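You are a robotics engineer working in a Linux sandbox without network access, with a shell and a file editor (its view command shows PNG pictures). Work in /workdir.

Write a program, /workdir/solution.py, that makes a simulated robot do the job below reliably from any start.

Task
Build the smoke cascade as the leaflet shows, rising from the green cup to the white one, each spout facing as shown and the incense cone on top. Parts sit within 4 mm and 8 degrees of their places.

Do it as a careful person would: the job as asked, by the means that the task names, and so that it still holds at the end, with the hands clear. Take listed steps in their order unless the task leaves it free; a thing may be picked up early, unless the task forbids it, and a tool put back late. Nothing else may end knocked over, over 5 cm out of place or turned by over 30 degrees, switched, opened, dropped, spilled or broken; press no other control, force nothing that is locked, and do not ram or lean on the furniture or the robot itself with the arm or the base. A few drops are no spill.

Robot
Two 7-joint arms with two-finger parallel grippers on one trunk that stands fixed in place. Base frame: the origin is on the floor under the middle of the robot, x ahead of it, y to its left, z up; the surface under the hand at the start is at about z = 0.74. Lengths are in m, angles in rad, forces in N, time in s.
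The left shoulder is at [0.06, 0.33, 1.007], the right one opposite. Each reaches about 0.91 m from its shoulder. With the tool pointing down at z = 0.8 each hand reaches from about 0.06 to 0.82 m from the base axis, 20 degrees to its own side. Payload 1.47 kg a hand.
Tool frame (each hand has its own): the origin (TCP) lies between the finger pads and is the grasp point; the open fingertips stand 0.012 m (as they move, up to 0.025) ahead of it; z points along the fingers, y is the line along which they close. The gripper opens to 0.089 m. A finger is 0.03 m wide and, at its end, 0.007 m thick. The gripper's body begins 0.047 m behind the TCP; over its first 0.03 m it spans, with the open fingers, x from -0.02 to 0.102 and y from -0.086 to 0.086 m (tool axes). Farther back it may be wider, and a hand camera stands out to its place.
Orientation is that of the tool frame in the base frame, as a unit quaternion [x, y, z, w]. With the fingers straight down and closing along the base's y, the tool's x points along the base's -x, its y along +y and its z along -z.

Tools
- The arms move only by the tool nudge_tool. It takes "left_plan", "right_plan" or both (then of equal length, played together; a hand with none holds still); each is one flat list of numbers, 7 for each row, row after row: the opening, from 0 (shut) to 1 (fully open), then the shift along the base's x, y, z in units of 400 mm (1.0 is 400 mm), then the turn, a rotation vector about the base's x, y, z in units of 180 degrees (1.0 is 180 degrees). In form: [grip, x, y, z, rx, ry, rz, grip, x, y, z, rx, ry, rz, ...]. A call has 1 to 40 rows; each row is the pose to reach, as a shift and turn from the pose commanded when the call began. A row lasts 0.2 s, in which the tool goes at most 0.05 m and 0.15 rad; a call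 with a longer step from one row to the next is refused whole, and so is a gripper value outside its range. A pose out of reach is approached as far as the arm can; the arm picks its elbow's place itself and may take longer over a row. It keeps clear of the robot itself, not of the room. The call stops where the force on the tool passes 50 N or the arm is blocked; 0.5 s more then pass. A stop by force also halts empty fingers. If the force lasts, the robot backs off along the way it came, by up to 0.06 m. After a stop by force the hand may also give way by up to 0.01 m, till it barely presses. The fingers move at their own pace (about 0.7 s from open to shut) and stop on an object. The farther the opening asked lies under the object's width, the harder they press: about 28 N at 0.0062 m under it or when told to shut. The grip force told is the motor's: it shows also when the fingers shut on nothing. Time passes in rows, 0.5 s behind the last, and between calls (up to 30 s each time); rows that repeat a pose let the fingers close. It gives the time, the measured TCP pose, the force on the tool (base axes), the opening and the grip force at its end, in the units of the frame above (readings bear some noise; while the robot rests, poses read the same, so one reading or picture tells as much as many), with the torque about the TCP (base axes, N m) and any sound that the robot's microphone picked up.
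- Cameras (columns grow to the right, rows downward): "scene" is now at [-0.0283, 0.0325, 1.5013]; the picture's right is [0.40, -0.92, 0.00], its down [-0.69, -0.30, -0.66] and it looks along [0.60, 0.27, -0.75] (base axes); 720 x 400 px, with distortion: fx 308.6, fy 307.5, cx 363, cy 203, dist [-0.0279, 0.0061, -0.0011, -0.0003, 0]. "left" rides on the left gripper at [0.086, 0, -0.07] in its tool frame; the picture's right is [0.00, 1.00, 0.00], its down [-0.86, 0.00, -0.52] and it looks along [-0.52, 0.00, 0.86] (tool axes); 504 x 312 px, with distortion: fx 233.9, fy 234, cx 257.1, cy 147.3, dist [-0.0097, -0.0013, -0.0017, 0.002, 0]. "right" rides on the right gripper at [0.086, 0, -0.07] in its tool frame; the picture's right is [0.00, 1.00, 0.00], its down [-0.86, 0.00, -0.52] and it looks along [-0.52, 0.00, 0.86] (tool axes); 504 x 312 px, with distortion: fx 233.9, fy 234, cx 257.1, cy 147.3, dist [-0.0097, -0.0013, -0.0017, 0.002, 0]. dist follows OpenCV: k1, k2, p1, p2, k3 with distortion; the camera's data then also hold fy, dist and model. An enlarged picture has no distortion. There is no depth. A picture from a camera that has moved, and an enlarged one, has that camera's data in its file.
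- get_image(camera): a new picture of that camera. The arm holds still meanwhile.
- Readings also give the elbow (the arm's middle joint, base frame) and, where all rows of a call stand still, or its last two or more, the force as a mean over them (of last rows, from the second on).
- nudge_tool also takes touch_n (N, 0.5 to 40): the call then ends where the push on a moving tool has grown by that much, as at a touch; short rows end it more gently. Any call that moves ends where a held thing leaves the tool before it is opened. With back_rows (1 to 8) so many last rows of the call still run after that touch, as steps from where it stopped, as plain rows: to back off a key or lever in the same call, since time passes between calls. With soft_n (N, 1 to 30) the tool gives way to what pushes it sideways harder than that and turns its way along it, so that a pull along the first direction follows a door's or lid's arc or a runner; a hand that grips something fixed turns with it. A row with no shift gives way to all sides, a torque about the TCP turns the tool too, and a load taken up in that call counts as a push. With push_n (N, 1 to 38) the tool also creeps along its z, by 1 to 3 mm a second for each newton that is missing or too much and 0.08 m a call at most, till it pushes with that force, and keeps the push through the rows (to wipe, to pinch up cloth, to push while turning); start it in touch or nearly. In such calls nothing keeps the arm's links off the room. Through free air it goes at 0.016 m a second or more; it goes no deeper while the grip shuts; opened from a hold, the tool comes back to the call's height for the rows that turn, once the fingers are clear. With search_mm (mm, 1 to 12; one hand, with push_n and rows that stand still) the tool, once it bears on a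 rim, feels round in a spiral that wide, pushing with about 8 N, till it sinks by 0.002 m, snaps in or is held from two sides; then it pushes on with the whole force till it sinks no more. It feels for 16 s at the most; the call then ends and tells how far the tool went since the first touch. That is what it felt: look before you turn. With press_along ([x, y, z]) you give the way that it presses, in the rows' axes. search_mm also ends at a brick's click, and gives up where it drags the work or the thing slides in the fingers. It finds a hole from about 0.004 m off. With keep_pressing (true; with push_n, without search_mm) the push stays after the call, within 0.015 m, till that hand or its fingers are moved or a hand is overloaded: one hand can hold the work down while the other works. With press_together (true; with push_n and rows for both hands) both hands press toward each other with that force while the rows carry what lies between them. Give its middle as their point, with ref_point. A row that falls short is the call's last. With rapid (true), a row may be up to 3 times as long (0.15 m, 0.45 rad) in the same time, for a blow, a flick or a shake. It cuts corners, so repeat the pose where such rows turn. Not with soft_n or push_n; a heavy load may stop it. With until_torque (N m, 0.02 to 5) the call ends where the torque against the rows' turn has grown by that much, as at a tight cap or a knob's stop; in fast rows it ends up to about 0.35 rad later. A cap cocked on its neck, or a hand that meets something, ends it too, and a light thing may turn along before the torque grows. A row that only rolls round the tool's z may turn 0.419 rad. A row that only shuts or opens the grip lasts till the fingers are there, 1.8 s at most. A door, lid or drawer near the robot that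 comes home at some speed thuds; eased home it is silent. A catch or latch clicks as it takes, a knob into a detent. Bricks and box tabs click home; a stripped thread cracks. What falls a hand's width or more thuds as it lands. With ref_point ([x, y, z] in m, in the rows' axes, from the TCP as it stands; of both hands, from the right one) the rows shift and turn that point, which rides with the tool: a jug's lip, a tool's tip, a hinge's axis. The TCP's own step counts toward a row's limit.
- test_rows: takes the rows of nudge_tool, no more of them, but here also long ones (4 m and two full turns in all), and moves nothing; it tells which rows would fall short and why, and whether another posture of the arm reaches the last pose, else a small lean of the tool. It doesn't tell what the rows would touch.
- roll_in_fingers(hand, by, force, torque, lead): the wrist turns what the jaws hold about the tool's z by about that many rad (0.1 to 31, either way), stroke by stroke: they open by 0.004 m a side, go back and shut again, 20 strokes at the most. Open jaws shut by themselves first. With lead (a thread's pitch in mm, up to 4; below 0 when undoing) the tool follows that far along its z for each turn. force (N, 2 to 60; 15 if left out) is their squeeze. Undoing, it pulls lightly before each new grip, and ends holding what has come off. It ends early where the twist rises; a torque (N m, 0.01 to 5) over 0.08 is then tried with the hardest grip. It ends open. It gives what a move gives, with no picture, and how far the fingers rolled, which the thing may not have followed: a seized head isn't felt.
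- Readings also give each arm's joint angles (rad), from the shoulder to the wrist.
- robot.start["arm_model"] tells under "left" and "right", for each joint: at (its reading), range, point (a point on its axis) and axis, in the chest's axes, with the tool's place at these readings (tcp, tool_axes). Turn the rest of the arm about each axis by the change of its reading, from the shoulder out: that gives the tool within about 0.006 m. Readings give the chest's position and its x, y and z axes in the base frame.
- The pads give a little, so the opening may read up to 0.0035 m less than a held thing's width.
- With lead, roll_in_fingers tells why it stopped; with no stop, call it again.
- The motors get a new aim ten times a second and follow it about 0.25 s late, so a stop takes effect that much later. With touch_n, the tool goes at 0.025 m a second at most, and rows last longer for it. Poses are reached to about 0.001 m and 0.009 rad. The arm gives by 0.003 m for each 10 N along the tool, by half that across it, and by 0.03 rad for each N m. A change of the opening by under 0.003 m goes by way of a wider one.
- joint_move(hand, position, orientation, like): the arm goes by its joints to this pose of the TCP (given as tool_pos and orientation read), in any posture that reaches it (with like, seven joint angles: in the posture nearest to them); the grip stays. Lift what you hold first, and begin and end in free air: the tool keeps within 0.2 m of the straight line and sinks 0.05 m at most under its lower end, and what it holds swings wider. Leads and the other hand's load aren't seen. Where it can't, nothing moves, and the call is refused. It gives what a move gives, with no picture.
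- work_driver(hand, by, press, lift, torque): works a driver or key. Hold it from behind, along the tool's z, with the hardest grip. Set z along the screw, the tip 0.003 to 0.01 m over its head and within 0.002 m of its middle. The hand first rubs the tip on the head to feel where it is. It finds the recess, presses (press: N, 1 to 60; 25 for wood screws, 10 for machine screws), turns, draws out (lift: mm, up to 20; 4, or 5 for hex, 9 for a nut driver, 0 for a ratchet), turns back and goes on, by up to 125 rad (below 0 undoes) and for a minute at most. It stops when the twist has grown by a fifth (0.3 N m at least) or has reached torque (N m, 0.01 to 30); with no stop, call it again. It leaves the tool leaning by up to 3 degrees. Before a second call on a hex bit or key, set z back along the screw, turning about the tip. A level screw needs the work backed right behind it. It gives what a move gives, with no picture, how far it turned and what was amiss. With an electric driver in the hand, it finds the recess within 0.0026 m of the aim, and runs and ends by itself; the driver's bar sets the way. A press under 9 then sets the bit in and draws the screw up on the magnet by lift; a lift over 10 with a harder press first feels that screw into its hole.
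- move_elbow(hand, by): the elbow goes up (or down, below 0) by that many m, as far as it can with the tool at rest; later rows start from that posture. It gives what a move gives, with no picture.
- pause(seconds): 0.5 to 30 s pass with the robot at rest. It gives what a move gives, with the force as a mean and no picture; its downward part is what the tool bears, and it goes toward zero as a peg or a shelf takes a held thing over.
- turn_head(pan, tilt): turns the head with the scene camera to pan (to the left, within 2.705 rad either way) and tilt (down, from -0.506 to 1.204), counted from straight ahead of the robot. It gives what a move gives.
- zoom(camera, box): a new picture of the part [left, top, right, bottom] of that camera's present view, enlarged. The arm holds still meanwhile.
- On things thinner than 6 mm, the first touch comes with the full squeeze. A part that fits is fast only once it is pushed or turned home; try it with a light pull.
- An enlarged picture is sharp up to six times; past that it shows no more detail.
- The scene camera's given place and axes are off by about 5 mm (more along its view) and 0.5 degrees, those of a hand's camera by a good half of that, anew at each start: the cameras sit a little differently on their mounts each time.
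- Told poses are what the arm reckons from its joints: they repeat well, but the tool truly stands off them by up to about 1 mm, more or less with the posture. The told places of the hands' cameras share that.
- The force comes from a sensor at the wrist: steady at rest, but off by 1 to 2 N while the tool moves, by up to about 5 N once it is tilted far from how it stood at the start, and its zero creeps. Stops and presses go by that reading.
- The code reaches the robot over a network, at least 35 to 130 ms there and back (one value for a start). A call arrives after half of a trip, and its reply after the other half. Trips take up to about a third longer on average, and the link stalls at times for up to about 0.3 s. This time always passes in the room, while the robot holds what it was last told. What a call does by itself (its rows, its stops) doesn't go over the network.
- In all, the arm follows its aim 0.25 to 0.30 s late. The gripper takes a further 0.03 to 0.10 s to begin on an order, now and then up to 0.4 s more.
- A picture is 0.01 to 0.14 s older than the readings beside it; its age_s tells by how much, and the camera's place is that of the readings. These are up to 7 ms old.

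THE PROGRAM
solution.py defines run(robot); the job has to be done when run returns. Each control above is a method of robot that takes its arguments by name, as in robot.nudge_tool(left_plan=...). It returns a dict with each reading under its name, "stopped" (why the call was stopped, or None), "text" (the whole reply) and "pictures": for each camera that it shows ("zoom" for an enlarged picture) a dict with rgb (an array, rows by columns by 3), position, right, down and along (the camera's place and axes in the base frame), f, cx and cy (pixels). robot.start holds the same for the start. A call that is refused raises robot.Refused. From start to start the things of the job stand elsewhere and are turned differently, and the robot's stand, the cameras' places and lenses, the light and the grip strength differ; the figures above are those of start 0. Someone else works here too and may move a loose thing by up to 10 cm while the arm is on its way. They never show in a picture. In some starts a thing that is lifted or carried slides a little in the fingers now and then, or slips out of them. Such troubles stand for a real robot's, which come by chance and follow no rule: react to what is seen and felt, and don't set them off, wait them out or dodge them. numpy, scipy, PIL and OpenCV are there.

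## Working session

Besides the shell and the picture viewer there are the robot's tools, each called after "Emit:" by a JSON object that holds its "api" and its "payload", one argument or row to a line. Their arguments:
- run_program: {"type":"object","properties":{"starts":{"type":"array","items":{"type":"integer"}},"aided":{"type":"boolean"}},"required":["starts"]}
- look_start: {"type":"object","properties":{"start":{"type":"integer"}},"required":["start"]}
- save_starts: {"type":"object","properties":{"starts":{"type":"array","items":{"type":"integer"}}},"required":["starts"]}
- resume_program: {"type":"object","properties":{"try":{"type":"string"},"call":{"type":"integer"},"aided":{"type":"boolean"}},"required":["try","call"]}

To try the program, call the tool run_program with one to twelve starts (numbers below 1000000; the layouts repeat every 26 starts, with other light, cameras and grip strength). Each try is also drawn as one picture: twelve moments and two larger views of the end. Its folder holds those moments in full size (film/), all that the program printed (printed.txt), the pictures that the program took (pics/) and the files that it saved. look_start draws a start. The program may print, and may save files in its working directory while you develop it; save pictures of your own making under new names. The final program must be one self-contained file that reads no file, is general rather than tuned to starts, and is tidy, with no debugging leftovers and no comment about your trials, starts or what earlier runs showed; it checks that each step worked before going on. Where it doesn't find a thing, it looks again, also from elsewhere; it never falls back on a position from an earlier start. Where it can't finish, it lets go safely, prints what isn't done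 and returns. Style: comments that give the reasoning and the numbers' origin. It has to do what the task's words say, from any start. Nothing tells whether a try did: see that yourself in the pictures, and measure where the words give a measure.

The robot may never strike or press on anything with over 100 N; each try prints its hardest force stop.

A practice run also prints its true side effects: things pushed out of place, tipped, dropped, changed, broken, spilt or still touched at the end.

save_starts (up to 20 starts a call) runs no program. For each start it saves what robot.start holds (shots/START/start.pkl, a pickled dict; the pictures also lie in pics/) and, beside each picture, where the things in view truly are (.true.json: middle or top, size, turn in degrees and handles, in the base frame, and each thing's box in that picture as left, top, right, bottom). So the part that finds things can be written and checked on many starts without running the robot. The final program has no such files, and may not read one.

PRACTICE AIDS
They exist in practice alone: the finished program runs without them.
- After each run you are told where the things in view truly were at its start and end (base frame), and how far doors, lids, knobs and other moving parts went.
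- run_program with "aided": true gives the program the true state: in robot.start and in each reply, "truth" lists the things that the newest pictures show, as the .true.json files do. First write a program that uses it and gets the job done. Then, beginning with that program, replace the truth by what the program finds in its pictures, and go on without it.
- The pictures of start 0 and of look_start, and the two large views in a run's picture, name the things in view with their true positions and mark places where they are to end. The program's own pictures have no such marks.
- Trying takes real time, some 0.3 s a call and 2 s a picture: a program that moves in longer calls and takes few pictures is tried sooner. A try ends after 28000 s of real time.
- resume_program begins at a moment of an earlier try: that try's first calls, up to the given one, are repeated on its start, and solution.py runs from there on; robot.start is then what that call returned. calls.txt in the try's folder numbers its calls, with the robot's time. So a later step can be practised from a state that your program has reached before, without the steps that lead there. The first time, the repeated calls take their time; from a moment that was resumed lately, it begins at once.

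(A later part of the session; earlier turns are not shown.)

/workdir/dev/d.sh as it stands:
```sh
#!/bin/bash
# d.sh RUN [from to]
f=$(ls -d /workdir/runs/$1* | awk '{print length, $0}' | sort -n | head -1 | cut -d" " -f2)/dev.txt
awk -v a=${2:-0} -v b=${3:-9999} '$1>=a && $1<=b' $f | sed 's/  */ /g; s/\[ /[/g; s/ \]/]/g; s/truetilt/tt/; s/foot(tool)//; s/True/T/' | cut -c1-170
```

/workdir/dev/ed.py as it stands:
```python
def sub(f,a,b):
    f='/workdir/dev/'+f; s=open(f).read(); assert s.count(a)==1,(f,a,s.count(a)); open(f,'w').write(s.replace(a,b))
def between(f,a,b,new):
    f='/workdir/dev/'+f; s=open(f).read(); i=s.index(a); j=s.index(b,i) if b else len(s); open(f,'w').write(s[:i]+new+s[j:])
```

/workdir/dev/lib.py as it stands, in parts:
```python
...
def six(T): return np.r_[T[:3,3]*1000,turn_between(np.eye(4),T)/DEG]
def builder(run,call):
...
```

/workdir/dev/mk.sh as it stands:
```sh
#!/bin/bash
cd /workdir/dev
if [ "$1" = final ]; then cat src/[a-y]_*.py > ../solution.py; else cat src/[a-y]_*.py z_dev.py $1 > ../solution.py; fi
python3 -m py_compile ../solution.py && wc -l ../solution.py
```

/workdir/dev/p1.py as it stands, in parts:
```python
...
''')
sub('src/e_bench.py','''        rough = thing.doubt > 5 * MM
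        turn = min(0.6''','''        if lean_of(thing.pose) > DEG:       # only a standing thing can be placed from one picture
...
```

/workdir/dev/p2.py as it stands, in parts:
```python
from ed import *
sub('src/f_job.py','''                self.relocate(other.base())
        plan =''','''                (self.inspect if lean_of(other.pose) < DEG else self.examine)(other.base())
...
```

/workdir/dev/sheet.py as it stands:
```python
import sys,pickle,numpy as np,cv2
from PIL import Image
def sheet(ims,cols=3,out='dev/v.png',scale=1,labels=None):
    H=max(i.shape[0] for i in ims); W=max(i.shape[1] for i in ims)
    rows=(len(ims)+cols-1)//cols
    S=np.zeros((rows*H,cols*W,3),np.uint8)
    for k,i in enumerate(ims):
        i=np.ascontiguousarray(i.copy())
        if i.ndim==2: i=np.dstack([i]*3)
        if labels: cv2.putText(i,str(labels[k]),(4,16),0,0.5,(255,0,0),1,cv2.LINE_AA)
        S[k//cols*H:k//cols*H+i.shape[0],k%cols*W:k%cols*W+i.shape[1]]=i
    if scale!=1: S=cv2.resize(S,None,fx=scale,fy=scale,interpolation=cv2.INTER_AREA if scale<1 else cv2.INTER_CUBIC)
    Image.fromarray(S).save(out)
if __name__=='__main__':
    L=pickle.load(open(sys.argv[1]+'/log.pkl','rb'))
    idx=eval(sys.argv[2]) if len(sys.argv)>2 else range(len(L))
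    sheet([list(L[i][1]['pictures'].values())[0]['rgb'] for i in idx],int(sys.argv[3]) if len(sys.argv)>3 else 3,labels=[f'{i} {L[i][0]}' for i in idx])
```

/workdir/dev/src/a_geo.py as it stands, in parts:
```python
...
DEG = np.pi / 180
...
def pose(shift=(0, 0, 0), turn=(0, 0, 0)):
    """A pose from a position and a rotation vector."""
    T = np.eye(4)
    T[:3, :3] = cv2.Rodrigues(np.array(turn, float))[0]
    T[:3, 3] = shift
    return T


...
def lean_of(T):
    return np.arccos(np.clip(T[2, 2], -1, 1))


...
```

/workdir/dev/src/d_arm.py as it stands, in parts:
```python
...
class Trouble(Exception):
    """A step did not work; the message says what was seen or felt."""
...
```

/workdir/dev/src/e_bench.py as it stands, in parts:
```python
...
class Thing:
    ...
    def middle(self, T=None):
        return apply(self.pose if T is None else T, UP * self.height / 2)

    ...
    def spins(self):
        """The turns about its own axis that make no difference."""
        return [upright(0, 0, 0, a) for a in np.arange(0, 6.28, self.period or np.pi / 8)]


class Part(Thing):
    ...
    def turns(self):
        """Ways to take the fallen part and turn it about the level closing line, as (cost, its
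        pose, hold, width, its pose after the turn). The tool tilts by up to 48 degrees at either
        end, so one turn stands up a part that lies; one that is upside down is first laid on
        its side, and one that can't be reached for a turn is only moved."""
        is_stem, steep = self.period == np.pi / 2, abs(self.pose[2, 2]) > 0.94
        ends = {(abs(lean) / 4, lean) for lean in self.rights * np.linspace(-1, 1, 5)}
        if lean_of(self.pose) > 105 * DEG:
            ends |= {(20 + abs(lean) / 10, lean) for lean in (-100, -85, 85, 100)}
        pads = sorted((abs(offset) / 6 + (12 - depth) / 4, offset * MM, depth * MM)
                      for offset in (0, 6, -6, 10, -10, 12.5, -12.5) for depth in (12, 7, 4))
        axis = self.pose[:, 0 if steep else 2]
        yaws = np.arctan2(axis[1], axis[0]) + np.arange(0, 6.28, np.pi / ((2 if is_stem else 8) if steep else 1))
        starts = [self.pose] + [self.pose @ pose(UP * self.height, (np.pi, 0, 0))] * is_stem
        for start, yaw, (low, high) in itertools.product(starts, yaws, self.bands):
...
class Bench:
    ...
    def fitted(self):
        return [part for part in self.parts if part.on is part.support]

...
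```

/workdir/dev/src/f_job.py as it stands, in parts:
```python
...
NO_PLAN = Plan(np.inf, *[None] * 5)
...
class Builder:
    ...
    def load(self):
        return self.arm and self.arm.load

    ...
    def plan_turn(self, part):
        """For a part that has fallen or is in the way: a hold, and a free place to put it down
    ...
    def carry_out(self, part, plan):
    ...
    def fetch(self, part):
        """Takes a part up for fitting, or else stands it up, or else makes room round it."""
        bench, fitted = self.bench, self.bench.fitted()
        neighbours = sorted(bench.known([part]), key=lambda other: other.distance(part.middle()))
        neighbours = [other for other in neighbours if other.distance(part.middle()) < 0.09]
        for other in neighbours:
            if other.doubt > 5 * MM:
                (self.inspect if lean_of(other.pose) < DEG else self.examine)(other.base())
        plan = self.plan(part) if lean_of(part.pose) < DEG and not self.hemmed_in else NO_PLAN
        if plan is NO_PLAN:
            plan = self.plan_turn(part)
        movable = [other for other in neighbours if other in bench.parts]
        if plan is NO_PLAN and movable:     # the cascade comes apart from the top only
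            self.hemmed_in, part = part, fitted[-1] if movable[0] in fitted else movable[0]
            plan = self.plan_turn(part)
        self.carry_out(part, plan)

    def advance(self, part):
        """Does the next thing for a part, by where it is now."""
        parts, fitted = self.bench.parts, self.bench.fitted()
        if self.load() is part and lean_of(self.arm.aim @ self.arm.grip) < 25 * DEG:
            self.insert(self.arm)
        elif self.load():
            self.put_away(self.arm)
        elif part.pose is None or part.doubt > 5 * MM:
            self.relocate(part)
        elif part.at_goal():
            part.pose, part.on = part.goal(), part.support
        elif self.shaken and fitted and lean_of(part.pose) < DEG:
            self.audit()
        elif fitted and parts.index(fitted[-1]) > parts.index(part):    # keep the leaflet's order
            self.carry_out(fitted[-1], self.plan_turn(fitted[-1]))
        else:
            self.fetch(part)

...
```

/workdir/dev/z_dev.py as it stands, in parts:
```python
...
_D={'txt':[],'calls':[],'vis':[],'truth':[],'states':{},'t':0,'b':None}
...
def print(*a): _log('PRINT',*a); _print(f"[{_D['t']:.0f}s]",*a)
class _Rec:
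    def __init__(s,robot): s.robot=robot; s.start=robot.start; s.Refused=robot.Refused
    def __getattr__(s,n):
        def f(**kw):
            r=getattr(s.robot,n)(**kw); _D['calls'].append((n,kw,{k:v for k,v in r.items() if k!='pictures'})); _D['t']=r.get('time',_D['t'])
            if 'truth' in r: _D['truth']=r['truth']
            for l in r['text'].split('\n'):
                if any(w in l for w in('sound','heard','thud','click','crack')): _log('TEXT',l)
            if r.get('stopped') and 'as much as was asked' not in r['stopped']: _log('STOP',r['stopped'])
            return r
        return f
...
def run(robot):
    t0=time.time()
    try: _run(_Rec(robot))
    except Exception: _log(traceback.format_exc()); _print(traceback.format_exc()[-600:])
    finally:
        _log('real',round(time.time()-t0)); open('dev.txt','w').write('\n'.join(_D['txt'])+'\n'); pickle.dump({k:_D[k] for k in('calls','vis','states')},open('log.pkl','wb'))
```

View /workdir/runs/032_start44/film.png

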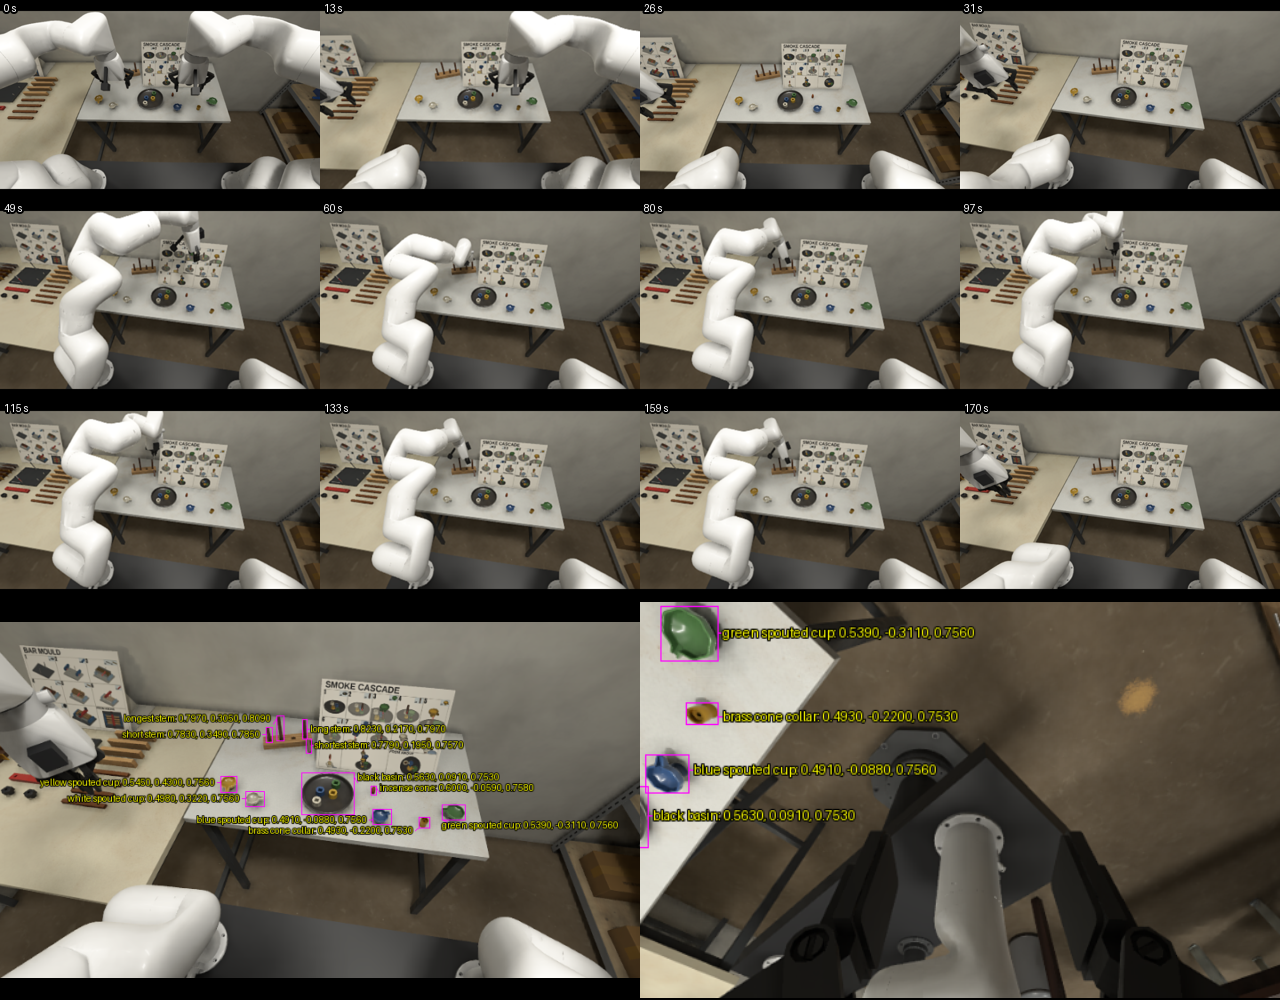

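```bash
cd /workdir/dev; cat > q1.py <<'EOF'
import pickle,sys,numpy as np
np.set_printoptions(precision=1,suppress=True,linewidth=200)
L=pickle.load(open(f'/workdir/runs/{sys.argv[1]}/log.pkl','rb'))
for i in range(int(sys.argv[2]),int(sys.argv[3])):
    n,kw,r=L['calls'][i]
    s='left' if 'left_plan' in kw or kw.get('camera')=='left' else 'right' if 'right_plan' in kw or kw.get('camera')=='right' else sys.argv[4]
    p=kw.get(s+'_plan')
    print(i+1,n[:5],s[0],f"{r['time']:.1f}",len(p)//7 if p else '', f"ask{p[-7]*88.8:.1f}" if p else '',np.array(r[s+'_tool_pos'])*1000,f"w{r[s+'_width']*1000:.1f} g{r[s+'_gripper_force']}",np.array(r[s+'_wrist_force']),(r['stopped'] or '')[:60])
EOF
python3 q1.py 032_start10 703 711 left; python3 q1.py 032_start10 724 735 right; python3 q1.py 032_start10 770 776 left; python3 q1.py 032_start10 800 810 left; ./d.sh 032_start10 1330 1345;  ./d.sh 032_start10 1458 1473; ./d.sh 032_start10 1520 1545
```

```text
704 nudge l 1334.1 4 ask31.0 [ 380.3 -212.6  826.9] w31.1 g0.0 [0.6 0.  0.2] 
771 nudge l 1464.0 2 ask30.9 [321.4 -39.9 807.3] w30.8 g0.1 [0.1 0.4 0.6] 
772 nudge l 1466.5 9 ask30.9 [321.4 -40.1 782.5] w30.8 g0.0 [0.4 0.8 0.3] 
773 nudge l 1468.5 2 ask19.0 [321.4 -40.1 782.6] w23.9 g14.3 [0.2 0.4 0.1] 
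774 nudge l 1470.8 5 ask19.0 [321.7 -40.2 809.8] w18.7 g0.0 [0.5 0.6 0.1] stopped in row 5 (left hand): the held thing left the tool; 
775 pause l 1472.4   [321.7 -40.2 809.8] w18.7 g0.0 [0.5 0.7 0.2] 
776 nudge l 1474.3 3 ask19.0 [320.7 -40.  889.8] w18.7 g0.1 [0.5 0.  0.4] 
1330.6 #702 v210 track incense cone T m0.89 sh1.00 d[-3.8 7.4] 0.0 err [1. -0.3 0.3] -0.0 tt 0
1330.6 #702 PLAN collar left c0.0 w24 tilt0 post[94.5 1.8] 0.1s
1334.1 #705 v211 track collar T m0.86 sh1.00 d[1.5 0.7] 0.0 err [1.6 0.1 0.7] 0.0 tt 0
1337.8 #707 lower 25.0 left 0.3 F[0.0, 0.6, 0.1] side[-0.6 0.4]
1341.4 #709 STOP stopped in row 5 (left hand): the held thing left the tool; the commanded pose is now the measured one
1343.0 #710 MOVEFAIL [381.6 -211.9 811.4 -24. 178.4 0.] [382.3 -211.6 812.2 -23.8 178.3 -0.5] [0.812, 0.73, 0.293, 1.489, -0.237, 0.951, -1.705] (np.float64(0.09250403834
1343.0 #710 PRINT Trying again: the left arm: stopped in row 5 (left hand): the held thing left the tool; the commanded pose is now the measured one.
1343.0 #710 STATE
1458.6 #768 v224 track basin T m0.85 sh0.68 d[2.5 -0.2] 0.1 err [1. 0. 1.] -0.4 tt 0
1458.6 #768 AUDIT 2 green cup T 0.69/1.5
1458.6 #768 AUDIT 2 yellow cup T 0.65/1.5
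1458.6 #768 AUDIT 2 blue cup T 0.68/1.7
1458.6 #768 AUDIT 2 white cup T 0.54/1.9
1458.6 #768 PLAN collar left c0.0 w24 tilt0 post[175.8 2.] 0.1s
1462.8 #770 v225 track collar T m0.89 sh1.00 d[1.7 -0.6] -0.0 err [0.4 -0.2 0.7] 0.0 tt 0
1466.5 #772 lower 25.0 left 0.1 F[0.4, 0.8, 0.3] side[-0.4 -0.1]
1470.8 #774 STOP stopped in row 5 (left hand): the held thing left the tool; the commanded pose is now the measured one
1472.4 #775 MOVEFAIL [320.4 -40.2 811.4 -12.8 179.5 0.] [321.1 -40.4 810.8 12.8 -179.3 -0.4] [-1.609, -0.243, 2.564, 2.288, 0.216, 0.667, -2.201] (np.float64(0.1800934460
1472.4 #775 PRINT Trying again: the left arm: stopped in row 5 (left hand): the held thing left the tool; the commanded pose is now the measured one.
1472.4 #775 STATE
1520.0 #799 v230 track basin T m0.83 sh0.68 d[2.7 -0.1] 0.0 err [1.1 0.1 1.] -0.3 tt 0
1520.0 #799 AUDIT 2 green cup T 0.66/1.5
1520.0 #799 AUDIT 2 yellow cup T 0.65/1.5
1520.0 #799 AUDIT 2 blue cup T 0.65/1.7
1520.0 #799 AUDIT 2 white cup T 0.56/1.9
1520.0 #799 PLAN collar left c0.0 w24 tilt0 post[175.3 2.1] 0.1s
1524.3 #801 v231 track collar T m0.87 sh1.00 d[2.4 -0.5] 0.0 err [0.8 0.4 0.7] -0.0 tt 0
1528.1 #803 lower 25.0 left 0.3 F[0.3, -0.2, 0.5] side[-0.9 0.2]
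1537.3 #809 v232 grip collar w23.6 m0.61 [-0.3 0. 0.6] [0. -0.7 -0.] err [1.5 0.4 -0.6] 0.0 tt 0
1537.3 #809 v233 track white cup T m0.75 sh0.65 d[-0.3 -0.1] 1.3 err [0.6 -0.6 0.2] 0.0 tt 0Traceback (most recent call last):
  File "/workdir/dev/q1.py", line 8, in <module>
    print(i+1,n[:5],s[0],f"{r['time']:.1f}",len(p)//7 if p else '', f"ask{p[-7]*88.8:.1f}" if p else '',np.array(r[s+'_tool_pos'])*1000,f"w{r[s+'_width']*1000:.1f} g{r[s+'_gripper_force']}",np.array(r[s+'_wrist_force']),(r['stopped'] or '')[:60])
                            ~^^^^^^^^
KeyError: 'time'
Traceback (most recent call last):
  File "/workdir/dev/q1.py", line 8, in <module>
    print(i+1,n[:5],s[0],f"{r['time']:.1f}",len(p)//7 if p else '', f"ask{p[-7]*88.8:.1f}" if p else '',np.array(r[s+'_tool_pos'])*1000,f"w{r[s+'_width']*1000:.1f} g{r[s+'_gripper_force']}",np.array(r[s+'_wrist_force']),(r['stopped'] or '')[:60])
                            ~^^^^^^^^
KeyError: 'time'
Traceback (most recent call last):
  File "/workdir/dev/q1.py", line 8, in <module>
    print(i+1,n[:5],s[0],f"{r['time']:.1f}",len(p)//7 if p else '', f"ask{p[-7]*88.8:.1f}" if p else '',np.array(r[s+'_tool_pos'])*1000,f"w{r[s+'_width']*1000:.1f} g{r[s+'_gripper_force']}",np.array(r[s+'_wrist_force']),(r['stopped'] or '')[:60])
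                            ~^^^^^^^^
KeyError: 'time'
```

```bash
cd /workdir/dev; sed -i "s/^    s='left'/    if 'time' not in r: continue\n    s='left'/" q1.py; python3 q1.py 032_start10 705 711 left; python3 q1.py 032_start10 724 735 right;  python3 q1.py 032_start10 802 808 left; grep -l "left the tool" /workdir/runs/*/dev.txt | while read f; do echo $f $(grep -E "PLAN|left the tool" $f | grep -B1 "STOP" | awk '/PLAN/{p=$4" "$5} /STOP/{print p"@row"$7";"}'); done | cut -c15-
```

```text
706 nudge l 1335.4 2 ask31.0 [ 382.2 -211.1  806.7] w31.1 g0.1 [ 0.4  0.1 -0.2] 
707 nudge l 1337.8 9 ask31.0 [ 382.3 -211.   782.1] w31.1 g0.0 [0.  0.6 0.1] 
708 nudge l 1339.1 2 ask19.0 [ 382.3 -211.2  782.4] w23.9 g15.3 [0.4 0.6 0. ] 
709 nudge l 1341.4 5 ask19.0 [ 382.6 -211.3  810.6] w19.3 g0.0 [0.4 0.3 0.2] stopped in row 5 (left hand): the held thing left the tool; 
710 pause l 1343.0   [ 382.6 -211.3  810.6] w19.3 g0.0 [0.4 0.4 0.2] 
711 nudge l 1345.2 3 ask19.0 [ 381.4 -211.4  888.9] w19.3 g0.1 [0.3 0.4 0.3] 
726 nudge r 1379.4 2 ask31.1 [ 401.3 -260.4  794.6] w30.8 g0.0 [-0.5  1.9  0.5] 
727 nudge r 1381.9 9 ask31.1 [ 401.2 -261.   769.4] w30.8 g0.0 [-0.9  1.9  0.4] 
728 nudge r 1383.2 2 ask4.1 [ 401.1 -261.1  770.5] w23.9 g24.1 [-0.7  2.   0.4] 
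729 nudge r 1384.8 5 ask4.1 [ 400.7 -260.9  798.3] w23.9 g24.3 [-0.8  1.9 -0.2] 
730 nudge r 1387.2 2 ask4.1 [ 401.8 -260.8  823.5] w23.9 g23.5 [-0.9  1.8 -0.1] 
731 nudge r 1390.7 14 ask4.1 [328.8 -26.  842.6] w23.9 g23.8 [-0.5  0.4 -0.7] 
732 nudge r 1392.0 3 ask4.1 [328.9 -25.8 792.8] w4.0 g0.2 [-0.4  0.4  0. ] 
733 nudge r 1392.9 11 ask4.1 [329.  -25.6 792.7] w4.0 g0.1 [-0.4  0.2  0. ] stopped in row 2 (right hand): the held thing left the tool;
734 nudge r 1394.1 2 ask11.0 [328.9 -25.8 792.6] w10.8 g0.1 [-0.5  0.4 -0.1] 
735 nudge r 1395.8 5 ask11.0 [328.9 -25.6 837.4] w10.8 g0.0 [-0.5  0.3 -0.2] 
803 nudge l 1528.1 9 ask30.9 [322.1 -39.3 782.5] w30.8 g0.2 [ 0.3 -0.2  0.5] 
804 nudge l 1529.9 2 ask19.0 [322.1 -39.5 782.6] w23.6 g13.8 [0.5 0.5 0.7] 
805 nudge l 1531.5 5 ask19.0 [321.5 -39.7 810.8] w23.6 g13.6 [ 0.4  0.  -0.2] 
806 nudge l 1533.8 3 ask19.0 [321.5 -39.5 861.3] w23.6 g14.0 [ 0.3  0.1 -0.3] 
807 nudge l 1536.0 8 ask19.0 [554.2 -29.5 996.4] w23.6 g13.6 [ 0.9  0.5 -0.4] 
808 nudge l 1537.3 3 ask19.0 [554.8 -29.4 946.3] w23.6 g14.2 [ 0.7  0.1 -0.2] 
018_start32/dev.txt white cup@row3;
021_start38/dev.txt yellow cup@row10;
024_start41/dev.txt green cup@row5;
024_start48/dev.txt short stem@row9; yellow cup@row5;
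026_start53/dev.txt green cup@row3; green cup@row3; green cup@row3; green cup@row2; green cup@row5;
027_start62/dev.txt yellow cup@row3;
031_start1/dev.txt green cup@row1;
031_start10/dev.txt white cup@row5;
032_start10/dev.txt collar left@row5; collar right@row2; collar left@row5;
```

```bash
cd /workdir/dev; cat lib.py; cat t3.py | head -20; awk 'length>100' src/*.py | wc -l; awk 'length>110' src/*.py | wc -l; python3 -c "import black" ; python3 -c "import pyflakes"; python3 -c "import pycodestyle"; ls
```

```text
import sys,pickle,glob,time,json
sys.path.insert(0,'/workdir/dev')
from sheet import sheet
for _f in sorted(glob.glob('/workdir/dev/src/[a-y]_*.py')): exec(compile(open(_f).read(),_f,'exec'))
np.set_printoptions(precision=2,suppress=True,linewidth=200)
def load(run): return pickle.load(open(sorted(glob.glob(f'/workdir/runs/{run}*/log.pkl'),key=len)[0],'rb'))
def pic(r): return list(r['pictures'].values())[0]
def draw(v,items,k=1,gamma=0.7,occ=(),count=400):
    im=cv2.resize((255*(v.rgb/255.)**gamma).astype(np.uint8),None,fx=k,fy=k,interpolation=cv2.INTER_CUBIC)
    for i,(m,T) in enumerate(items):
        for p in v.project(outline(v,m,T,[o for j,o in enumerate(items) if j!=i]+list(occ),count)[0]):
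            if np.abs(p).max()<5000: cv2.circle(im,tuple(np.round(((p+0.5)*k-0.5)*16).astype(int)),10,(255,0,0),-1,cv2.LINE_AA,4)
    return im
def toolT(s,h):
    T=pose(s[h+'_tool_pos']); T[:3,:3]=Rotation.from_quat(s[h+'_orientation']).as_matrix(); return T
def six(T): return np.r_[T[:3,3]*1000,turn_between(np.eye(4),T)/DEG]
def builder(run,call):
    st=load(run)['states']; st=st[max(k for k in st if k<=call)]
    b=Builder(type('R',(),{'start':{**st['arms'][0]['reply'],'pictures':st['cams'],'head pan, tilt':[0,0]}})); N={t.name:t for t in b.bench.things}
    for n,(P,d,on,last) in st['things'].items(): N[n].pose,N[n].doubt,N[n].on,N[n].last=P,d,on and N[on],last
    b.spots=st['spots']
    for n,P in st.get('origins',{}).items(): N[n].origin=P
    for a,s in zip(b.arms,st['arms']):
        a.__dict__.update(s); a.load=s['load'] and N[s['load']]
        if st['arm']==a.side: b.arm=a
    return b,N
# planner on the true layouts
from t2 import *
def layout(n):
    th=truths([(0,0,{'truth':json.load(open(f))['things']}) for f in glob.glob(f'../shots/{n}/pics/*.true.json')])
    for d in glob.glob('../runs/*_start*'):
        if int(d.split('start')[-1])%26==n and int(d.split('/')[-1][:3])==12: th={**truths(pickle.load(open(d+'/log.pkl','rb'))),**th}
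    return th
if __name__=='__main__':
  for n in eval(sys.argv[1]):
    th=layout(n); b=Builder(type('R',(),{'start':pickle.load(open(f'../shots/{n}/start.pkl','rb'))})); B=b.bench
    for a in b.arms: a.aim=a.rest
    if 'stem holder' not in th and 'short stem' in th and 'long stem' in th: T=th['short stem'].copy(); T[:3,3]=(T[:3,3]+th['long stem'][:3,3])/2-[0,0,0.008]; th['stem holder']=T
    for t in B.things:
        if t.name in th: t.pose,t.doubt=th[t.name],(0.5*MM if t is not B.leaflet else 2*MM)
    b.spots=[t.middle() for t in B.known([B.leaflet])]; out=[]; t0=time.time()
    for p in B.parts:
        if p.pose is None: out.append('?')
        else:
            c=b.plan_move(p,p.pose,p.goal(),True)[0]
            try:
77
19
all0.png
all1.png
all2.png
base.py
basin_fit.pkl
c1.py
c2.py
c3.py
c4.py
d.sh
e.sh
ed.py
fit_basin.py
fit_fing.py
fit_parts.py
fit_parts2.py
fitlib.py
g1.py
g2.py
g3.py
g4.py
g5.py
geo.py
hist.py
lib.py
mk.sh
mot0.py
p1.py
p2.py
q.py
q1.py
reg.py
reg2.py
reg3.py
sheet.py
show.py
show2.py
slides.py
src
src_b
src_old
stats.py
t1.py
t2.py
t3.py
t4.py
t5.py
t6.py
v.png
v2.png
x1.py
x2.py
x3.py
x4.py
x5.py
x6.py
x7.py
x8.py
z_data.py
z_dev.pyTraceback (most recent call last):
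  File "<string>", line 1, in <module>
    import black
ModuleNotFoundError: No module named 'black'
Traceback (most recent call last):
  File "<string>", line 1, in <module>
    import pyflakes
ModuleNotFoundError: No module named 'pyflakes'
Traceback (most recent call last):
  File "<string>", line 1, in <module>
    import pycodestyle
ModuleNotFoundError: No module named 'pycodestyle'
```

```bash
cd /workdir/dev; cat > p3.py <<'EOF'
from ed import *
between('src/f_job.py','''        movable = [other for other in neighbours''','''    def advance(self''','''        if plan is not NO_PLAN:
            return self.carry_out(part, plan)
        for other in neighbours:
            other = fitted[-1] if other in fitted else other    # the cascade comes apart from the top
            if other in bench.parts and (plan := self.plan_turn(other)) is not NO_PLAN:
                self.hemmed_in = part
                return self.carry_out(other, plan)
        raise Trouble(f"no hold on the {part.name} is free and in reach")

''')
sub('src/e_bench.py','''        is_stem, steep = self.period == np.pi / 2, abs(self.pose[2, 2]) > 0.94
''','''        if lean_of(self.pose) < DEG:
            for (cost, hold), spin in itertools.product(self.holds, self.spins()):
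                yield cost, self.pose @ spin, hold, self.width, self.pose @ spin
        is_stem, steep = self.period == np.pi / 2, abs(self.pose[2, 2]) > 0.94
''')
EOF
python3 p3.py; python3 --version; cat > q2.py <<'EOF'
from lib import *
import types
def show(b,p):
    t0=time.time(); r=b.plan_turn(p)
    if r is NO_PLAN: print(p.name,'NONE',time.time()-t0); return
    T=r.start@r.hold; print(p.name,r.arm.side,round(r.cost,1),six(r.hold),r.place[:3,3],round(time.time()-t0,1))
b,N=builder('032_start10',842)
for n in('incense cone','collar','white cup'): show(b,N[n])
b,N=builder('032_start44',53)
print({n:(t.pose is not None and t.middle(),t.doubt) for n,t in N.items()})
for n in('shortest stem','long stem','longest stem','short stem'): show(b,N[n])
EOF
OMP_NUM_THREADS=1 python3 q2.py
```

```text
Python 3.13.15
incense cone NONE 0.7465925216674805
collar right 0.0 [ -0.     0.    43.42   0.   180.     0.  ] [ 0.32 -0.04  0.74] 7.0
white cup left -10.5 [   1.57    1.57   36.37  -68.88 -166.3    -0.  ] [ 0.32 -0.04  0.74] 6.5
{'basin': (array([0.56, 0.09, 0.75]), np.float64(0.0013683210551717394)), 'leaflet': (array([ 0.68, -0.06,  0.87]), np.float64(0.0008678473317745509)), 'stem holder': (array([0.8 , 0.28, 0.75]), 0.0005), 'shortest stem': (array([0.78, 0.2 , 0.75]), 0.02), 'green cup': (array([ 0.54, -0.31,  0.76]), np.float64(0.0016167856911976802)), 'short stem': (array([0.78, 0.35, 0.79]), 0.0005), 'yellow cup': (array([0.55, 0.43, 0.76]), 0.02), 'long stem': (array([0.82, 0.22, 0.8 ]), 0.0005), 'blue cup': (array([ 0.49, -0.09,  0.76]), 0.02), 'longest stem': (array([0.8 , 0.31, 0.81]), 0.0005), 'white cup': (array([0.5 , 0.33, 0.76]), 0.02), 'collar': (array([ 0.49, -0.22,  0.75]), np.float64(0.0013446400038124842)), 'incense cone': (array([ 0.6 , -0.06,  0.76]),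 np.float64(0.00116494745888666))}
shortest stem NONE 0.2523214817047119
long stem NONE 0.5974972248077393
longest stem left -11.3 [   0.      5.05  123.34  114.04 -114.04   24.24] [0.6  0.28 0.74] 0.5
short stem left -5.0 [   0.      8.31   73.23  102.8  -102.8    39.46] [ 0.6  -0.16  0.74] 0.5
```

```bash
cd /workdir/dev; python3 - <<'EOF'
from ed import *
sub('z_dev.py',"r=getattr(s.robot,n)(**kw); _D['calls']","r=getattr(s.robot,n)(**kw); _D['tape'].append((n,kw,_pack(r))); _D['calls']")
sub('z_dev.py',"class _Rec:\n    def __init__(s,robot): s.robot=robot;","def _pack(r): return {**r,'pictures':{k:{**v,'rgb':cv2.imencode('.png',v['rgb'])[1]} for k,v in r.get('pictures',{}).items()}}\nclass _Rec:\n    def __init__(s,robot): _D['tape']=[_pack(robot.start)]; s.robot=robot;")
sub('z_dev.py',"open('log.pkl','wb'))","open('log.pkl','wb')); pickle.dump(_D['tape'],open('tape.pkl','wb'))")
EOF
./mk.sh; df -h /workdir | tail -1; nproc
```

```text
1924 ../solution.py
/dev/vda        252G  7.5G   74G  10% /
2
```

Emit:
{"api": "run_program", "payload": {
  "starts": [36,24,45,9],
  "aided": true
}}

```text
start 36: the program ran to its end; ended at 597 s after 358 calls; force stops 0; side effects: none; picture: runs/033_start36/film.png
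truly, at the start (base frame, m): black basin middle [0.497, -0.009, 0.753], turned -179.0 degrees; shortest stem middle [0.471, 0.181, 0.773], turned -79.0 degrees; green spouted cup middle [0.343, -0.058, 0.756], turned 72.0 degrees; short stem middle [0.453, 0.271, 0.785], turned -79.0 degrees; yellow spouted cup middle [0.369, 0.219, 0.756], turned 109.0 degrees; long stem middle [0.48, 0.136, 0.797], turned -79.0 degrees; blue spouted cup middle [0.435, -0.27, 0.756], turned -36.0 degrees; longest stem middle [0.462, 0.226, 0.809], turned -79.0 degrees; white spouted cup middle [0.693, 0.349, 0.756], turned 98.0 degrees; brass cone collar middle [0.296, -0.298, 0.753], turned -179.0 degrees; incense cone middle [0.328, -0.178, 0.758], turned 10.0 degrees; leaflet middle [0.708, -0.002, 0.873], turned -92.0 degrees; stem holder middle [0.467, 0.204, 0.752], turned -79.0 degrees
truly, at the end (base frame, m): black basin middle [0.497, -0.009, 0.753], turned -179.0 degrees; shortest stem middle [0.452, 0.007, 0.773], turned 2.0 degrees; green spouted cup middle [0.452, 0.014, 0.803], turned 92.0 degrees; short stem middle [0.497, 0.009, 0.785], turned 1.0 degrees; yellow spouted cup middle [0.49, 0.008, 0.827], turned -178.0 degrees; long stem middle [0.498, -0.035, 0.797], turned -179.0 degrees; blue spouted cup middle [0.498, -0.029, 0.851], turned 92.0 degrees; longest stem middle [0.541, -0.034, 0.809], turned -89.0 degrees; white spouted cup middle [0.535, -0.035, 0.875], turned -179.0 degrees; brass cone collar middle [0.542, -0.035, 0.89], turned -155.0 degrees; incense cone middle [0.543, -0.036, 0.916], turned 33.0 degrees
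[597s] The smoke cascade is built.

start 24: the program ran to its end; ended at 489 s after 327 calls; force stops 0; side effects: none; picture: runs/033_start24/film.png
truly, at the start (base frame, m): black basin middle [0.585, 0.048, 0.753], turned 97.0 degrees; shortest stem middle [0.733, 0.189, 0.773], turned -87.0 degrees; green spouted cup middle [0.713, -0.296, 0.756], turned 134.0 degrees; short stem middle [0.727, 0.281, 0.785], turned -87.0 degrees; yellow spouted cup middle [0.706, -0.113, 0.756], turned -92.0 degrees; long stem middle [0.736, 0.143, 0.797], turned -87.0 degrees; blue spouted cup middle [0.547, -0.13, 0.756], turned 4.0 degrees; longest stem middle [0.73, 0.235, 0.809], turned -87.0 degrees; white spouted cup middle [0.699, 0.404, 0.756], turned 136.0 degrees; brass cone collar middle [0.802, -0.365, 0.753], turned 157.0 degrees; incense cone middle [0.664, -0.184, 0.758], turned 175.0 degrees; raw paste bar middle [0.455, 0.845, 0.746], turned -90.0 degrees; raw paste bar middle [0.502, 0.845, 0.746], turned -90.0 degrees; raw paste bar middle [0.549, 0.845, 0.746], turned -90.0 degrees; raw paste bar middle [0.596, 0.845, 0.746], turned -90.0 degrees; wooden punch middle [0.645, 0.845, 0.756], turned -90.0 degrees
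truly, at the end (base frame, m): black basin middle [0.585, 0.048, 0.753], turned 97.0 degrees; shortest stem middle [0.598, 0.094, 0.773], turned -83.0 degrees; green spouted cup middle [0.604, 0.095, 0.803], turned 7.0 degrees; short stem middle [0.603, 0.05, 0.785], turned -84.0 degrees; yellow spouted cup middle [0.602, 0.056, 0.827], turned 97.0 degrees; long stem middle [0.559, 0.045, 0.797], turned 97.0 degrees; blue spouted cup middle [0.565, 0.046, 0.851], turned 7.0 degrees; longest stem middle [0.564, 0.001, 0.809], turned -83.0 degrees; white spouted cup middle [0.563, 0.007, 0.875], turned 97.0 degrees; brass cone collar middle [0.565, 0.001, 0.89], turned -174.0 degrees; incense cone middle [0.565, 0.002, 0.916], turned -154.0 degrees
[489s] The smoke cascade is built.

start 45: the program ran to its end; ended at 545 s after 363 calls; force stops 0; side effects: none; picture: runs/033_start45/film.png
truly, at the start (base frame, m): black basin middle [0.499, 0.483, 0.753], turned 54.0 degrees; shortest stem middle [0.413, 0.673, 0.773], turned -46.0 degrees; green spouted cup middle [0.617, 0.137, 0.756], turned -179.0 degrees; short stem middle [0.349, 0.739, 0.785], turned -46.0 degrees; long stem middle [0.445, 0.639, 0.797], turned -46.0 degrees; blue spouted cup middle [0.34, 0.389, 0.756], turned -146.0 degrees; longest stem middle [0.381, 0.706, 0.809], turned -46.0 degrees; white spouted cup middle [0.285, 0.442, 0.756], turned -136.0 degrees; brass cone collar middle [0.612, 0.256, 0.753], turned -19.0 degrees; incense cone middle [0.785, 0.267, 0.758], turned -31.0 degrees; stem holder middle [0.397, 0.689, 0.752], turned -46.0 degrees; leaflet middle [0.659, 0.628, 0.873], turned -46.0 degrees
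truly, at the end (base frame, m): black basin middle [0.499, 0.483, 0.753], turned 54.0 degrees; shortest stem middle [0.54, 0.509, 0.773], turned -36.0 degrees; green spouted cup middle [0.545, 0.505, 0.803], turned -36.0 degrees; short stem middle [0.514, 0.473, 0.785], turned 54.0 degrees; yellow spouted cup middle [0.517, 0.477, 0.827], turned 55.0 degrees; long stem middle [0.478, 0.498, 0.797], turned -35.0 degrees; blue spouted cup middle [0.483, 0.495, 0.851], turned -35.0 degrees; longest stem middle [0.452, 0.463, 0.809], turned 54.0 degrees; white spouted cup middle [0.456, 0.468, 0.875], turned 54.0 degrees; brass cone collar middle [0.453, 0.462, 0.89], turned 13.0 degrees; incense cone middle [0.452, 0.463, 0.916], turned 0.0 degrees; stem holder middle [0.397, 0.689, 0.752], turned -46.0 degrees
[193s] Trying again: the left arm: stopped in row 5 (left hand): the held thing left the tool; the commanded pose is now the measured one.
[545s] The smoke cascade is built.

start 9: the program ran to its end; ended at 539 s after 357 calls; force stops 0; side effects: none; picture: runs/033_start9/film.png
truly, at the start (base frame, m): black basin middle [0.662, 0.067, 0.753], turned -93.0 degrees; shortest stem middle [0.677, 0.296, 0.773], turned -93.0 degrees; green spouted cup middle [0.662, -0.128, 0.756], turned -84.0 degrees; short stem middle [0.682, 0.388, 0.785], turned -93.0 degrees; yellow spouted cup middle [0.506, 0.254, 0.756], turned -25.0 degrees; long stem middle [0.675, 0.25, 0.797], turned -93.0 degrees; blue spouted cup middle [0.504, 0.113, 0.756], turned -117.0 degrees; longest stem middle [0.68, 0.342, 0.809], turned -93.0 degrees; white spouted cup middle [0.507, 0.425, 0.756], turned 100.0 degrees; brass cone collar middle [0.535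, -0.208, 0.753], turned 37.0 degrees; incense cone middle [0.64, -0.213, 0.758], turned 22.0 degrees; raw paste bar middle [0.405, 0.895, 0.746], turned -90.0 degrees; raw paste bar middle [0.452, 0.895, 0.746], turned -90.0 degrees; raw paste bar middle [0.499, 0.895, 0.746], turned -90.0 degrees; raw paste bar middle [0.546, 0.895, 0.746], turned -90.0 degrees; wooden punch middle [0.595, 0.895, 0.756], turned -90.0 degrees
truly, at the end (base frame, m): black basin middle [0.662, 0.067, 0.753], turned -93.0 degrees; shortest stem middle [0.641, 0.024, 0.773], turned -93.0 degrees; green spouted cup middle [0.635, 0.025, 0.803], turned 176.0 degrees; short stem middle [0.644, 0.068, 0.785], turned -93.0 degrees; yellow spouted cup middle [0.644, 0.061, 0.827], turned -94.0 degrees; long stem middle [0.688, 0.065, 0.797], turned -4.0 degrees; blue spouted cup middle [0.681, 0.066, 0.851], turned 176.0 degrees; longest stem middle [0.69, 0.109, 0.809], turned -3.0 degrees; white spouted cup middle [0.69, 0.103, 0.875], turned -93.0 degrees; brass cone collar middle [0.691, 0.108, 0.89], turned 78.0 degrees; incense cone middle [0.691, 0.109, 0.916], turned 41.0 degrees
[355s] Trying again: the left arm: stopped in row 5 (left hand): the held thing left the tool; the commanded pose is now the measured one.
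[539s] The smoke cascade is built.
```

```bash
cd /workdir/dev; ls -la ../runs/033_start45 | head -20; ./d.sh 033_start45 180 215; ./d.sh 033_start9 343 375; ./d.sh 033_start36 | grep -E "ease|False|PRINT" | cut -c1-120
```

```text
total 95524
drwxr-xr-x  4 agent agent     4096 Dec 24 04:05 .
drwxr-xr-x 94 agent agent     4096 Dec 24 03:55 ..
-rw-r--r--  1 agent agent     7732 Jan  1  1970 calls.txt
-rw-r--r--  1 agent agent    12569 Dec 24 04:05 dev.txt
drwxr-xr-x  2 agent agent     4096 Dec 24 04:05 film
-rw-r--r--  1 agent agent  1220911 Jan  1  1970 film.png
-rw-r--r--  1 agent agent 75473752 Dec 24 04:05 log.pkl
drwxr-xr-x  2 agent agent     4096 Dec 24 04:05 pics
-rw-r--r--  1 agent agent      174 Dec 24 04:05 printed.txt
-rw-r--r--  1 agent agent   101803 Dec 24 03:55 solution.py
-rw-r--r--  1 agent agent 20963716 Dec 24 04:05 tape.pkl
 183.7 #130 v30 track yellow cup T m0.81 sh1.00 d[0.7 -1.9] 0.2 err [0. -0.2 0.2] -0.3 tt 0
 187.4 #132 lower 25.0 left 0.6 F[0.0, -0.5, 0.0] side[-0. -0.4]
 191.6 #134 STOP stopped in row 5 (left hand): the held thing left the tool; the commanded pose is now the measured one
 193.4 #135 MOVEFAIL [190. 604.5 808.7 95.3 144.6 -6.7] [189.7 604.1 809.9 95.5 144.5 -6.8] [-0.908, -0.19, -0.283, 2.74, 0.073, 0.682, 0.731] (np.float64(0.0575345449996
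 193.4 #135 PRINT Trying again: the left arm: stopped in row 5 (left hand): the held thing left the tool; the commanded pose is now the measured one.
 193.4 #135 STATE
 200.7 #140 v31 pin yellow cup T 7.3s lean55 up0.0 err [-0.1 0.6 2.] -1.1 tt 54 12:0.39 25:0.43 176:0.27 55:0.82 55:0.76 167:0.32 154:0.27 164:0.30 169:0.31
 200.7 #140 PLAN yellow cup left c-1.6 w65 tilt24 post[101.4 0.8] -> [520. 200.] tilt-31 lean0 0.9s
 346.2 #249 v59 track white cup T m0.67 sh1.00 d[0.2 -0.4] 0.6 err [0.9 -0.2 0.2] 0.5 tt 0
 350.0 #251 lower 25.0 left 0.0 F[-0.2, -0.3, 0.3] side[-0.3 -0.4]
 353.5 #253 STOP stopped in row 5 (left hand): the held thing left the tool; the commanded pose is now the measured one
 355.1 #254 MOVEFAIL [508.9 419.4 809.8 85.9 158.2 -0.] [509. 419.1 809.6 85.8 158.1 0.] [0.408, 0.258, -0.602, 2.276, 0.239, 0.663, 1.778] (np.float64(0.1849426576548523
 355.1 #254 PRINT Trying again: the left arm: stopped in row 5 (left hand): the held thing left the tool; the commanded pose is now the measured one.
 355.1 #254 STATE
 362.2 #259 v60 pin white cup T 7.1s lean0 up0.0 err [0.7 0.6 0.1] 0.1 tt 0 2:0.66 2:0.65 4:0.75 3:0.66 170:0.30 162:0.38 3:0.71 163:0.31 3:0.71
 372.7 #261 v62 track basin T m0.87 sh0.65 d[0.3 0.1] -0.4 err [0.9 -0.3 1.] -0.5 tt 0
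 55.7 #33 v7 track leaflet False m0.21 sh0.14 d[-11.5 24.9] 6.6 
 99.5 #64 ease left -0.5 side[-1.5 0.4] 20 17 15/3 15/5 15/4 15/4 13 10 8 5 3 0 -0/4 -0/5
 132.4 #91 ease left 0.3 side[0.2 -0.] 11 8 6 4 1 0/3 0/4
 179.1 #124 ease left 0.7 side[-1.3 -1.1] 19 16 16/3 16/4 16/3 13 11 8 6 4 2 1/3 1/4
 213.8 #151 ease left 0.9 side[0. 0.] 11 9 7 5 3 1 1/4
 250.3 #180 ease left 0.9 side[0. -0.] 20 18 16 13 11 9 6 4 2 1/3 1/4
 295.8 #208 ease left -0.5 side[0.2 0.1] 11 8 5 2 -0 -1/3
 334.4 #236 ease left 0.2 side[0.1 -0.1] 19 17 14 11 9 6 2 0 0/5
 356.4 #249 v59 pin white cup False 16.6s lean72 up10.8 13:0.15 9:0.19 11:0.18 8:0.19 134:0.16 61:0.07 72:0.27 164:0.15 
 390.0 #255 v64 pin white cup False 17.0s lean99 up-25.3 74:0.32 97:0.27 86:0.28 161:0.21 170:0.24 109:0.33 173:0.17 170
 410.4 #257 v66 find white cup False 5.7s 
 497.8 #293 ease left 0.3 side[-0.2 -0.] 12 11 9 7 6 4 3 2 1 0/2
 536.4 #322 ease left -0.3 side[-0. 0.] 14 12 10 8 5 3 1 -0/2 -0/4
 569.2 #346 ease left 0.2 side[-0.1 0.] 6 4 2 0 0/3
 583.4 #355 AUDIT 2 incense cone False 0.36/1.5
 597.4 #358 PRINT The smoke cascade is built.
```

```bash
cd /workdir/dev; cat > replay.py <<'EOF'
# replay.py RUN_start.. [xN.py] : feeds the recorded replies to the present source and compares the calls
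import sys,glob,pickle,time,os
os.environ.setdefault('OMP_NUM_THREADS','1')
import numpy as np, cv2
class Diverged(BaseException): pass
def unpack(r): return {**r,'pictures':{k:{**v,'rgb':cv2.imdecode(v['rgb'],1)} for k,v in r['pictures'].items()}}
class Robot:
    class Refused(Exception): pass
    def __init__(s,tape): s.start=unpack(tape[0]); s.tape=tape; s.i=0; s.worst=0
    def __getattr__(s,n):
        def f(**kw):
            s.i+=1
            if s.i>=len(s.tape): raise Diverged('tape ended')
            m,k,r=s.tape[s.i]
            if m!=n or k.keys()!=kw.keys(): raise Diverged(f'call {s.i}: {n} {list(kw)} vs {m} {list(k)}')
            for a in k:
                if isinstance(k[a],str): d=k[a]!=kw[a]
                elif np.shape(k[a])!=np.shape(kw[a]): d=1e9
                else: d=np.abs(np.array(k[a],float)-kw[a]).max()/(1000 if a=='box' else 1)
                s.worst=max(s.worst,d)
                if d>1e-3: raise Diverged(f'call {s.i}: {n} {a} differs by {d}')
            return unpack(r)
        return f
extra=[a for a in sys.argv[1:] if a.endswith('.py')]
for run in [a for a in sys.argv[1:] if a not in extra]:
    G={'__name__':'sol'}
    files=sorted(glob.glob('/workdir/dev/src/[a-y]_*.py'))+(['/workdir/dev/z_dev.py']+extra if extra else [])
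    exec(compile(''.join(open(f).read() for f in files),'solution','exec'),G)
    R=Robot(pickle.load(open(f'/workdir/runs/{run}/tape.pkl','rb'))); t0=time.time(); os.chdir('/tmp')
    try: G['run'](R); print(run,'SAME' if R.i==len(R.tape)-1 else 'ENDED EARLY',R.i,f'{R.worst:.1e}',round(time.time()-t0))
    except Diverged as e: print(run,'DIVERGED',e,f'{R.worst:.1e}')
EOF
(python3 replay.py 033_start45 033_start24 & python3 replay.py 033_start9 033_start36; wait)
```

```text
Trying again: the left arm: stopped in row 5 (left hand): the held thing left the tool; the commanded pose is now the measured one.
The smoke cascade is built.
033_start45 SAME 363 0.0e+00 85
The smoke cascade is built.
033_start24 SAME 327 0.0e+00 58
Trying again: the left arm: stopped in row 5 (left hand): the held thing left the tool; the commanded pose is now the measured one.
The smoke cascade is built.
033_start9 SAME 357 0.0e+00 89
The smoke cascade is built.
033_start36 SAME 358 0.0e+00 131
```

```bash
cd /workdir/dev; ./d.sh 033_start36 40 70 | cut -c1-130; echo; ./d.sh 033_start36 335 480 | cut -c1-130;  ./d.sh 033_start36 570 600 | cut -c1-130
```

```text
 52.8 #31 v6 track basin T m0.75 sh1.00 d[-3.4 -3.1] -0.4 err [0.4 1.2 1.] 0.2 tt 0
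 55.7 #33 v7 track leaflet False m0.21 sh0.14 d[-11.5 24.9] 6.6 
 62.4 #35 v8 track leaflet T m0.82 sh0.33 d[-6.9 -5.7] -0.5 
 65.8 #37 v9 track stem holder T m0.90 sh0.88 d[-2.5 -3.5] -0.5 err [-1.2 0.4 0.] 0.3 tt 0
 65.8 #37 v10 track yellow cup T m0.78 sh1.00 d[-0.1 -0.9] 4.9 err [-0.6 0.2 0.2] -0.1 tt 0
 65.8 #37 PLAN shortest stem right c0.3 w12 tilt0 post[67. 2.3] 0.0s
 69.9 #40 v11 track shortest stem T m0.82 sh0.65 d[-0.4 0.8] 0.0 err [-1. 1.7 0.] 0.3 tt 0

 335.4 #238 v53 grip longest stem w11.8 m0.65 [0.5 -0.2 0.] [0.1 0.2 -0.1] err [-1.7 -1.5 0.5] 0.6 tt 0
 338.6 #241 v54 track basin T m0.63 sh0.36 d[-0.3 0.1] 0.3 err [-2. -1.2 1.] 0.5 tt 0
 338.6 #241 v55 track longest stem T m0.75 sh0.86 d[-0.4 -0.1] -0.6 err [-1.8 -1.2 0.] -0.2 tt 0
 343.5 #244 v56 find white cup T 5.4s lean11 
 351.7 #247 v57 track basin T m0.88 sh0.36 d[0.5 -0.8] 0.2 err [-1.5 -2.1 1.] 0.7 tt 0
 356.4 #249 v58 track basin T m0.70 sh0.29 d[0.1 1.3] 0.0 err [-1.4 -0.7 1.] 0.7 tt 0
 356.4 #249 v59 pin white cup False 16.6s lean72 up10.8 13:0.15 9:0.19 11:0.18 8:0.19 134:0.16 61:0.07 72:0.27 164:0.15 20:0.18
 373.9 #251 v61 find white cup T 7.5s lean73 
 383.9 #253 v62 track basin T m0.61 sh0.21 d[-0.4 0.1] -0.4 err [-1.8 -0.6 1.] 0.3 tt 0
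 390.0 #255 v63 track basin T m0.78 sh0.26 d[1.5 -0.8] 0.4 err [-0.2 -1.4 1.] 0.7 tt 0
 390.0 #255 v64 pin white cup False 17.0s lean99 up-25.3 74:0.32 97:0.27 86:0.28 161:0.21 170:0.24 109:0.33 173:0.17 170:0.18 99:0
 410.4 #257 v66 find white cup False 5.7s 
 424.0 #264 v70 find white cup T 23.6s lean0 err [-2.1 4.6 0.3] 0.1 tt 0
 457.9 #269 v71 pin white cup T 6.9s lean0 up0.0 err [-0.5 -1.8 0.1] -0.1 tt 0 1:0.76 1:0.76 1:0.77 1:0.76 5:0.70 8:0.71 1:0.77 16
 457.9 #269 PLAN white cup left c0.2 w45 tilt0 post[91.2 1.8] 0.0s
 469.7 #273 v73 track white cup T m0.70 sh1.00 d[0.5 0.7] -0.5 err [0.1 -1.1 0.2] -0.6 tt 0
 473.4 #275 lower 25.0 left 0.2 F[0.2, 0.1, -0.1] side[0.1 0.4]
 570.2 #348 v89 grip incense cone w14.8 m0.84 [-0.2 -0. -0.2] [0.1 -0.7 0.] err [-2.2 -0.2 1.4] 0.0 tt 0
 573.4 #351 v90 track collar T m0.64 sh0.63 d[-0.6 0.2] -0.0 err [-2. -0.4 0.7] -0.0 tt 0
 573.4 #351 v91 track incense cone T m0.76 sh0.73 d[0.2 -0.7] 0.0 err [-2.8 -0.1 0.6] 0.0 tt 0
 576.9 #353 v92 track basin T m0.82 sh0.65 d[0.3 0.3] -0.3 err [-1.3 -1.2 1.] 0.2 tt 0
 583.4 #355 v93 track basin T m0.89 sh0.53 d[1. 0.6] 0.1 err [-0.4 -0.6 1.] 0.3 tt 0
 583.4 #355 AUDIT 2 green cup T 0.69/1.5
 583.4 #355 AUDIT 2 yellow cup T 0.67/1.6
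 583.4 #355 AUDIT 2 blue cup T 0.72/1.7
 583.4 #355 AUDIT 2 white cup T 0.68/2.0
 583.4 #355 AUDIT 2 collar T 0.61/1.3
 583.4 #355 AUDIT 2 incense cone False 0.36/1.5
 587.3 #357 v94 track incense cone T m0.47 sh0.77 d[0.1 -0.1] -0.1 err [-1.7 1.3 0.6] -0.0 tt 0
 597.4 #358 PRINT The smoke cascade is built.
 597.4 #358 real 669
```

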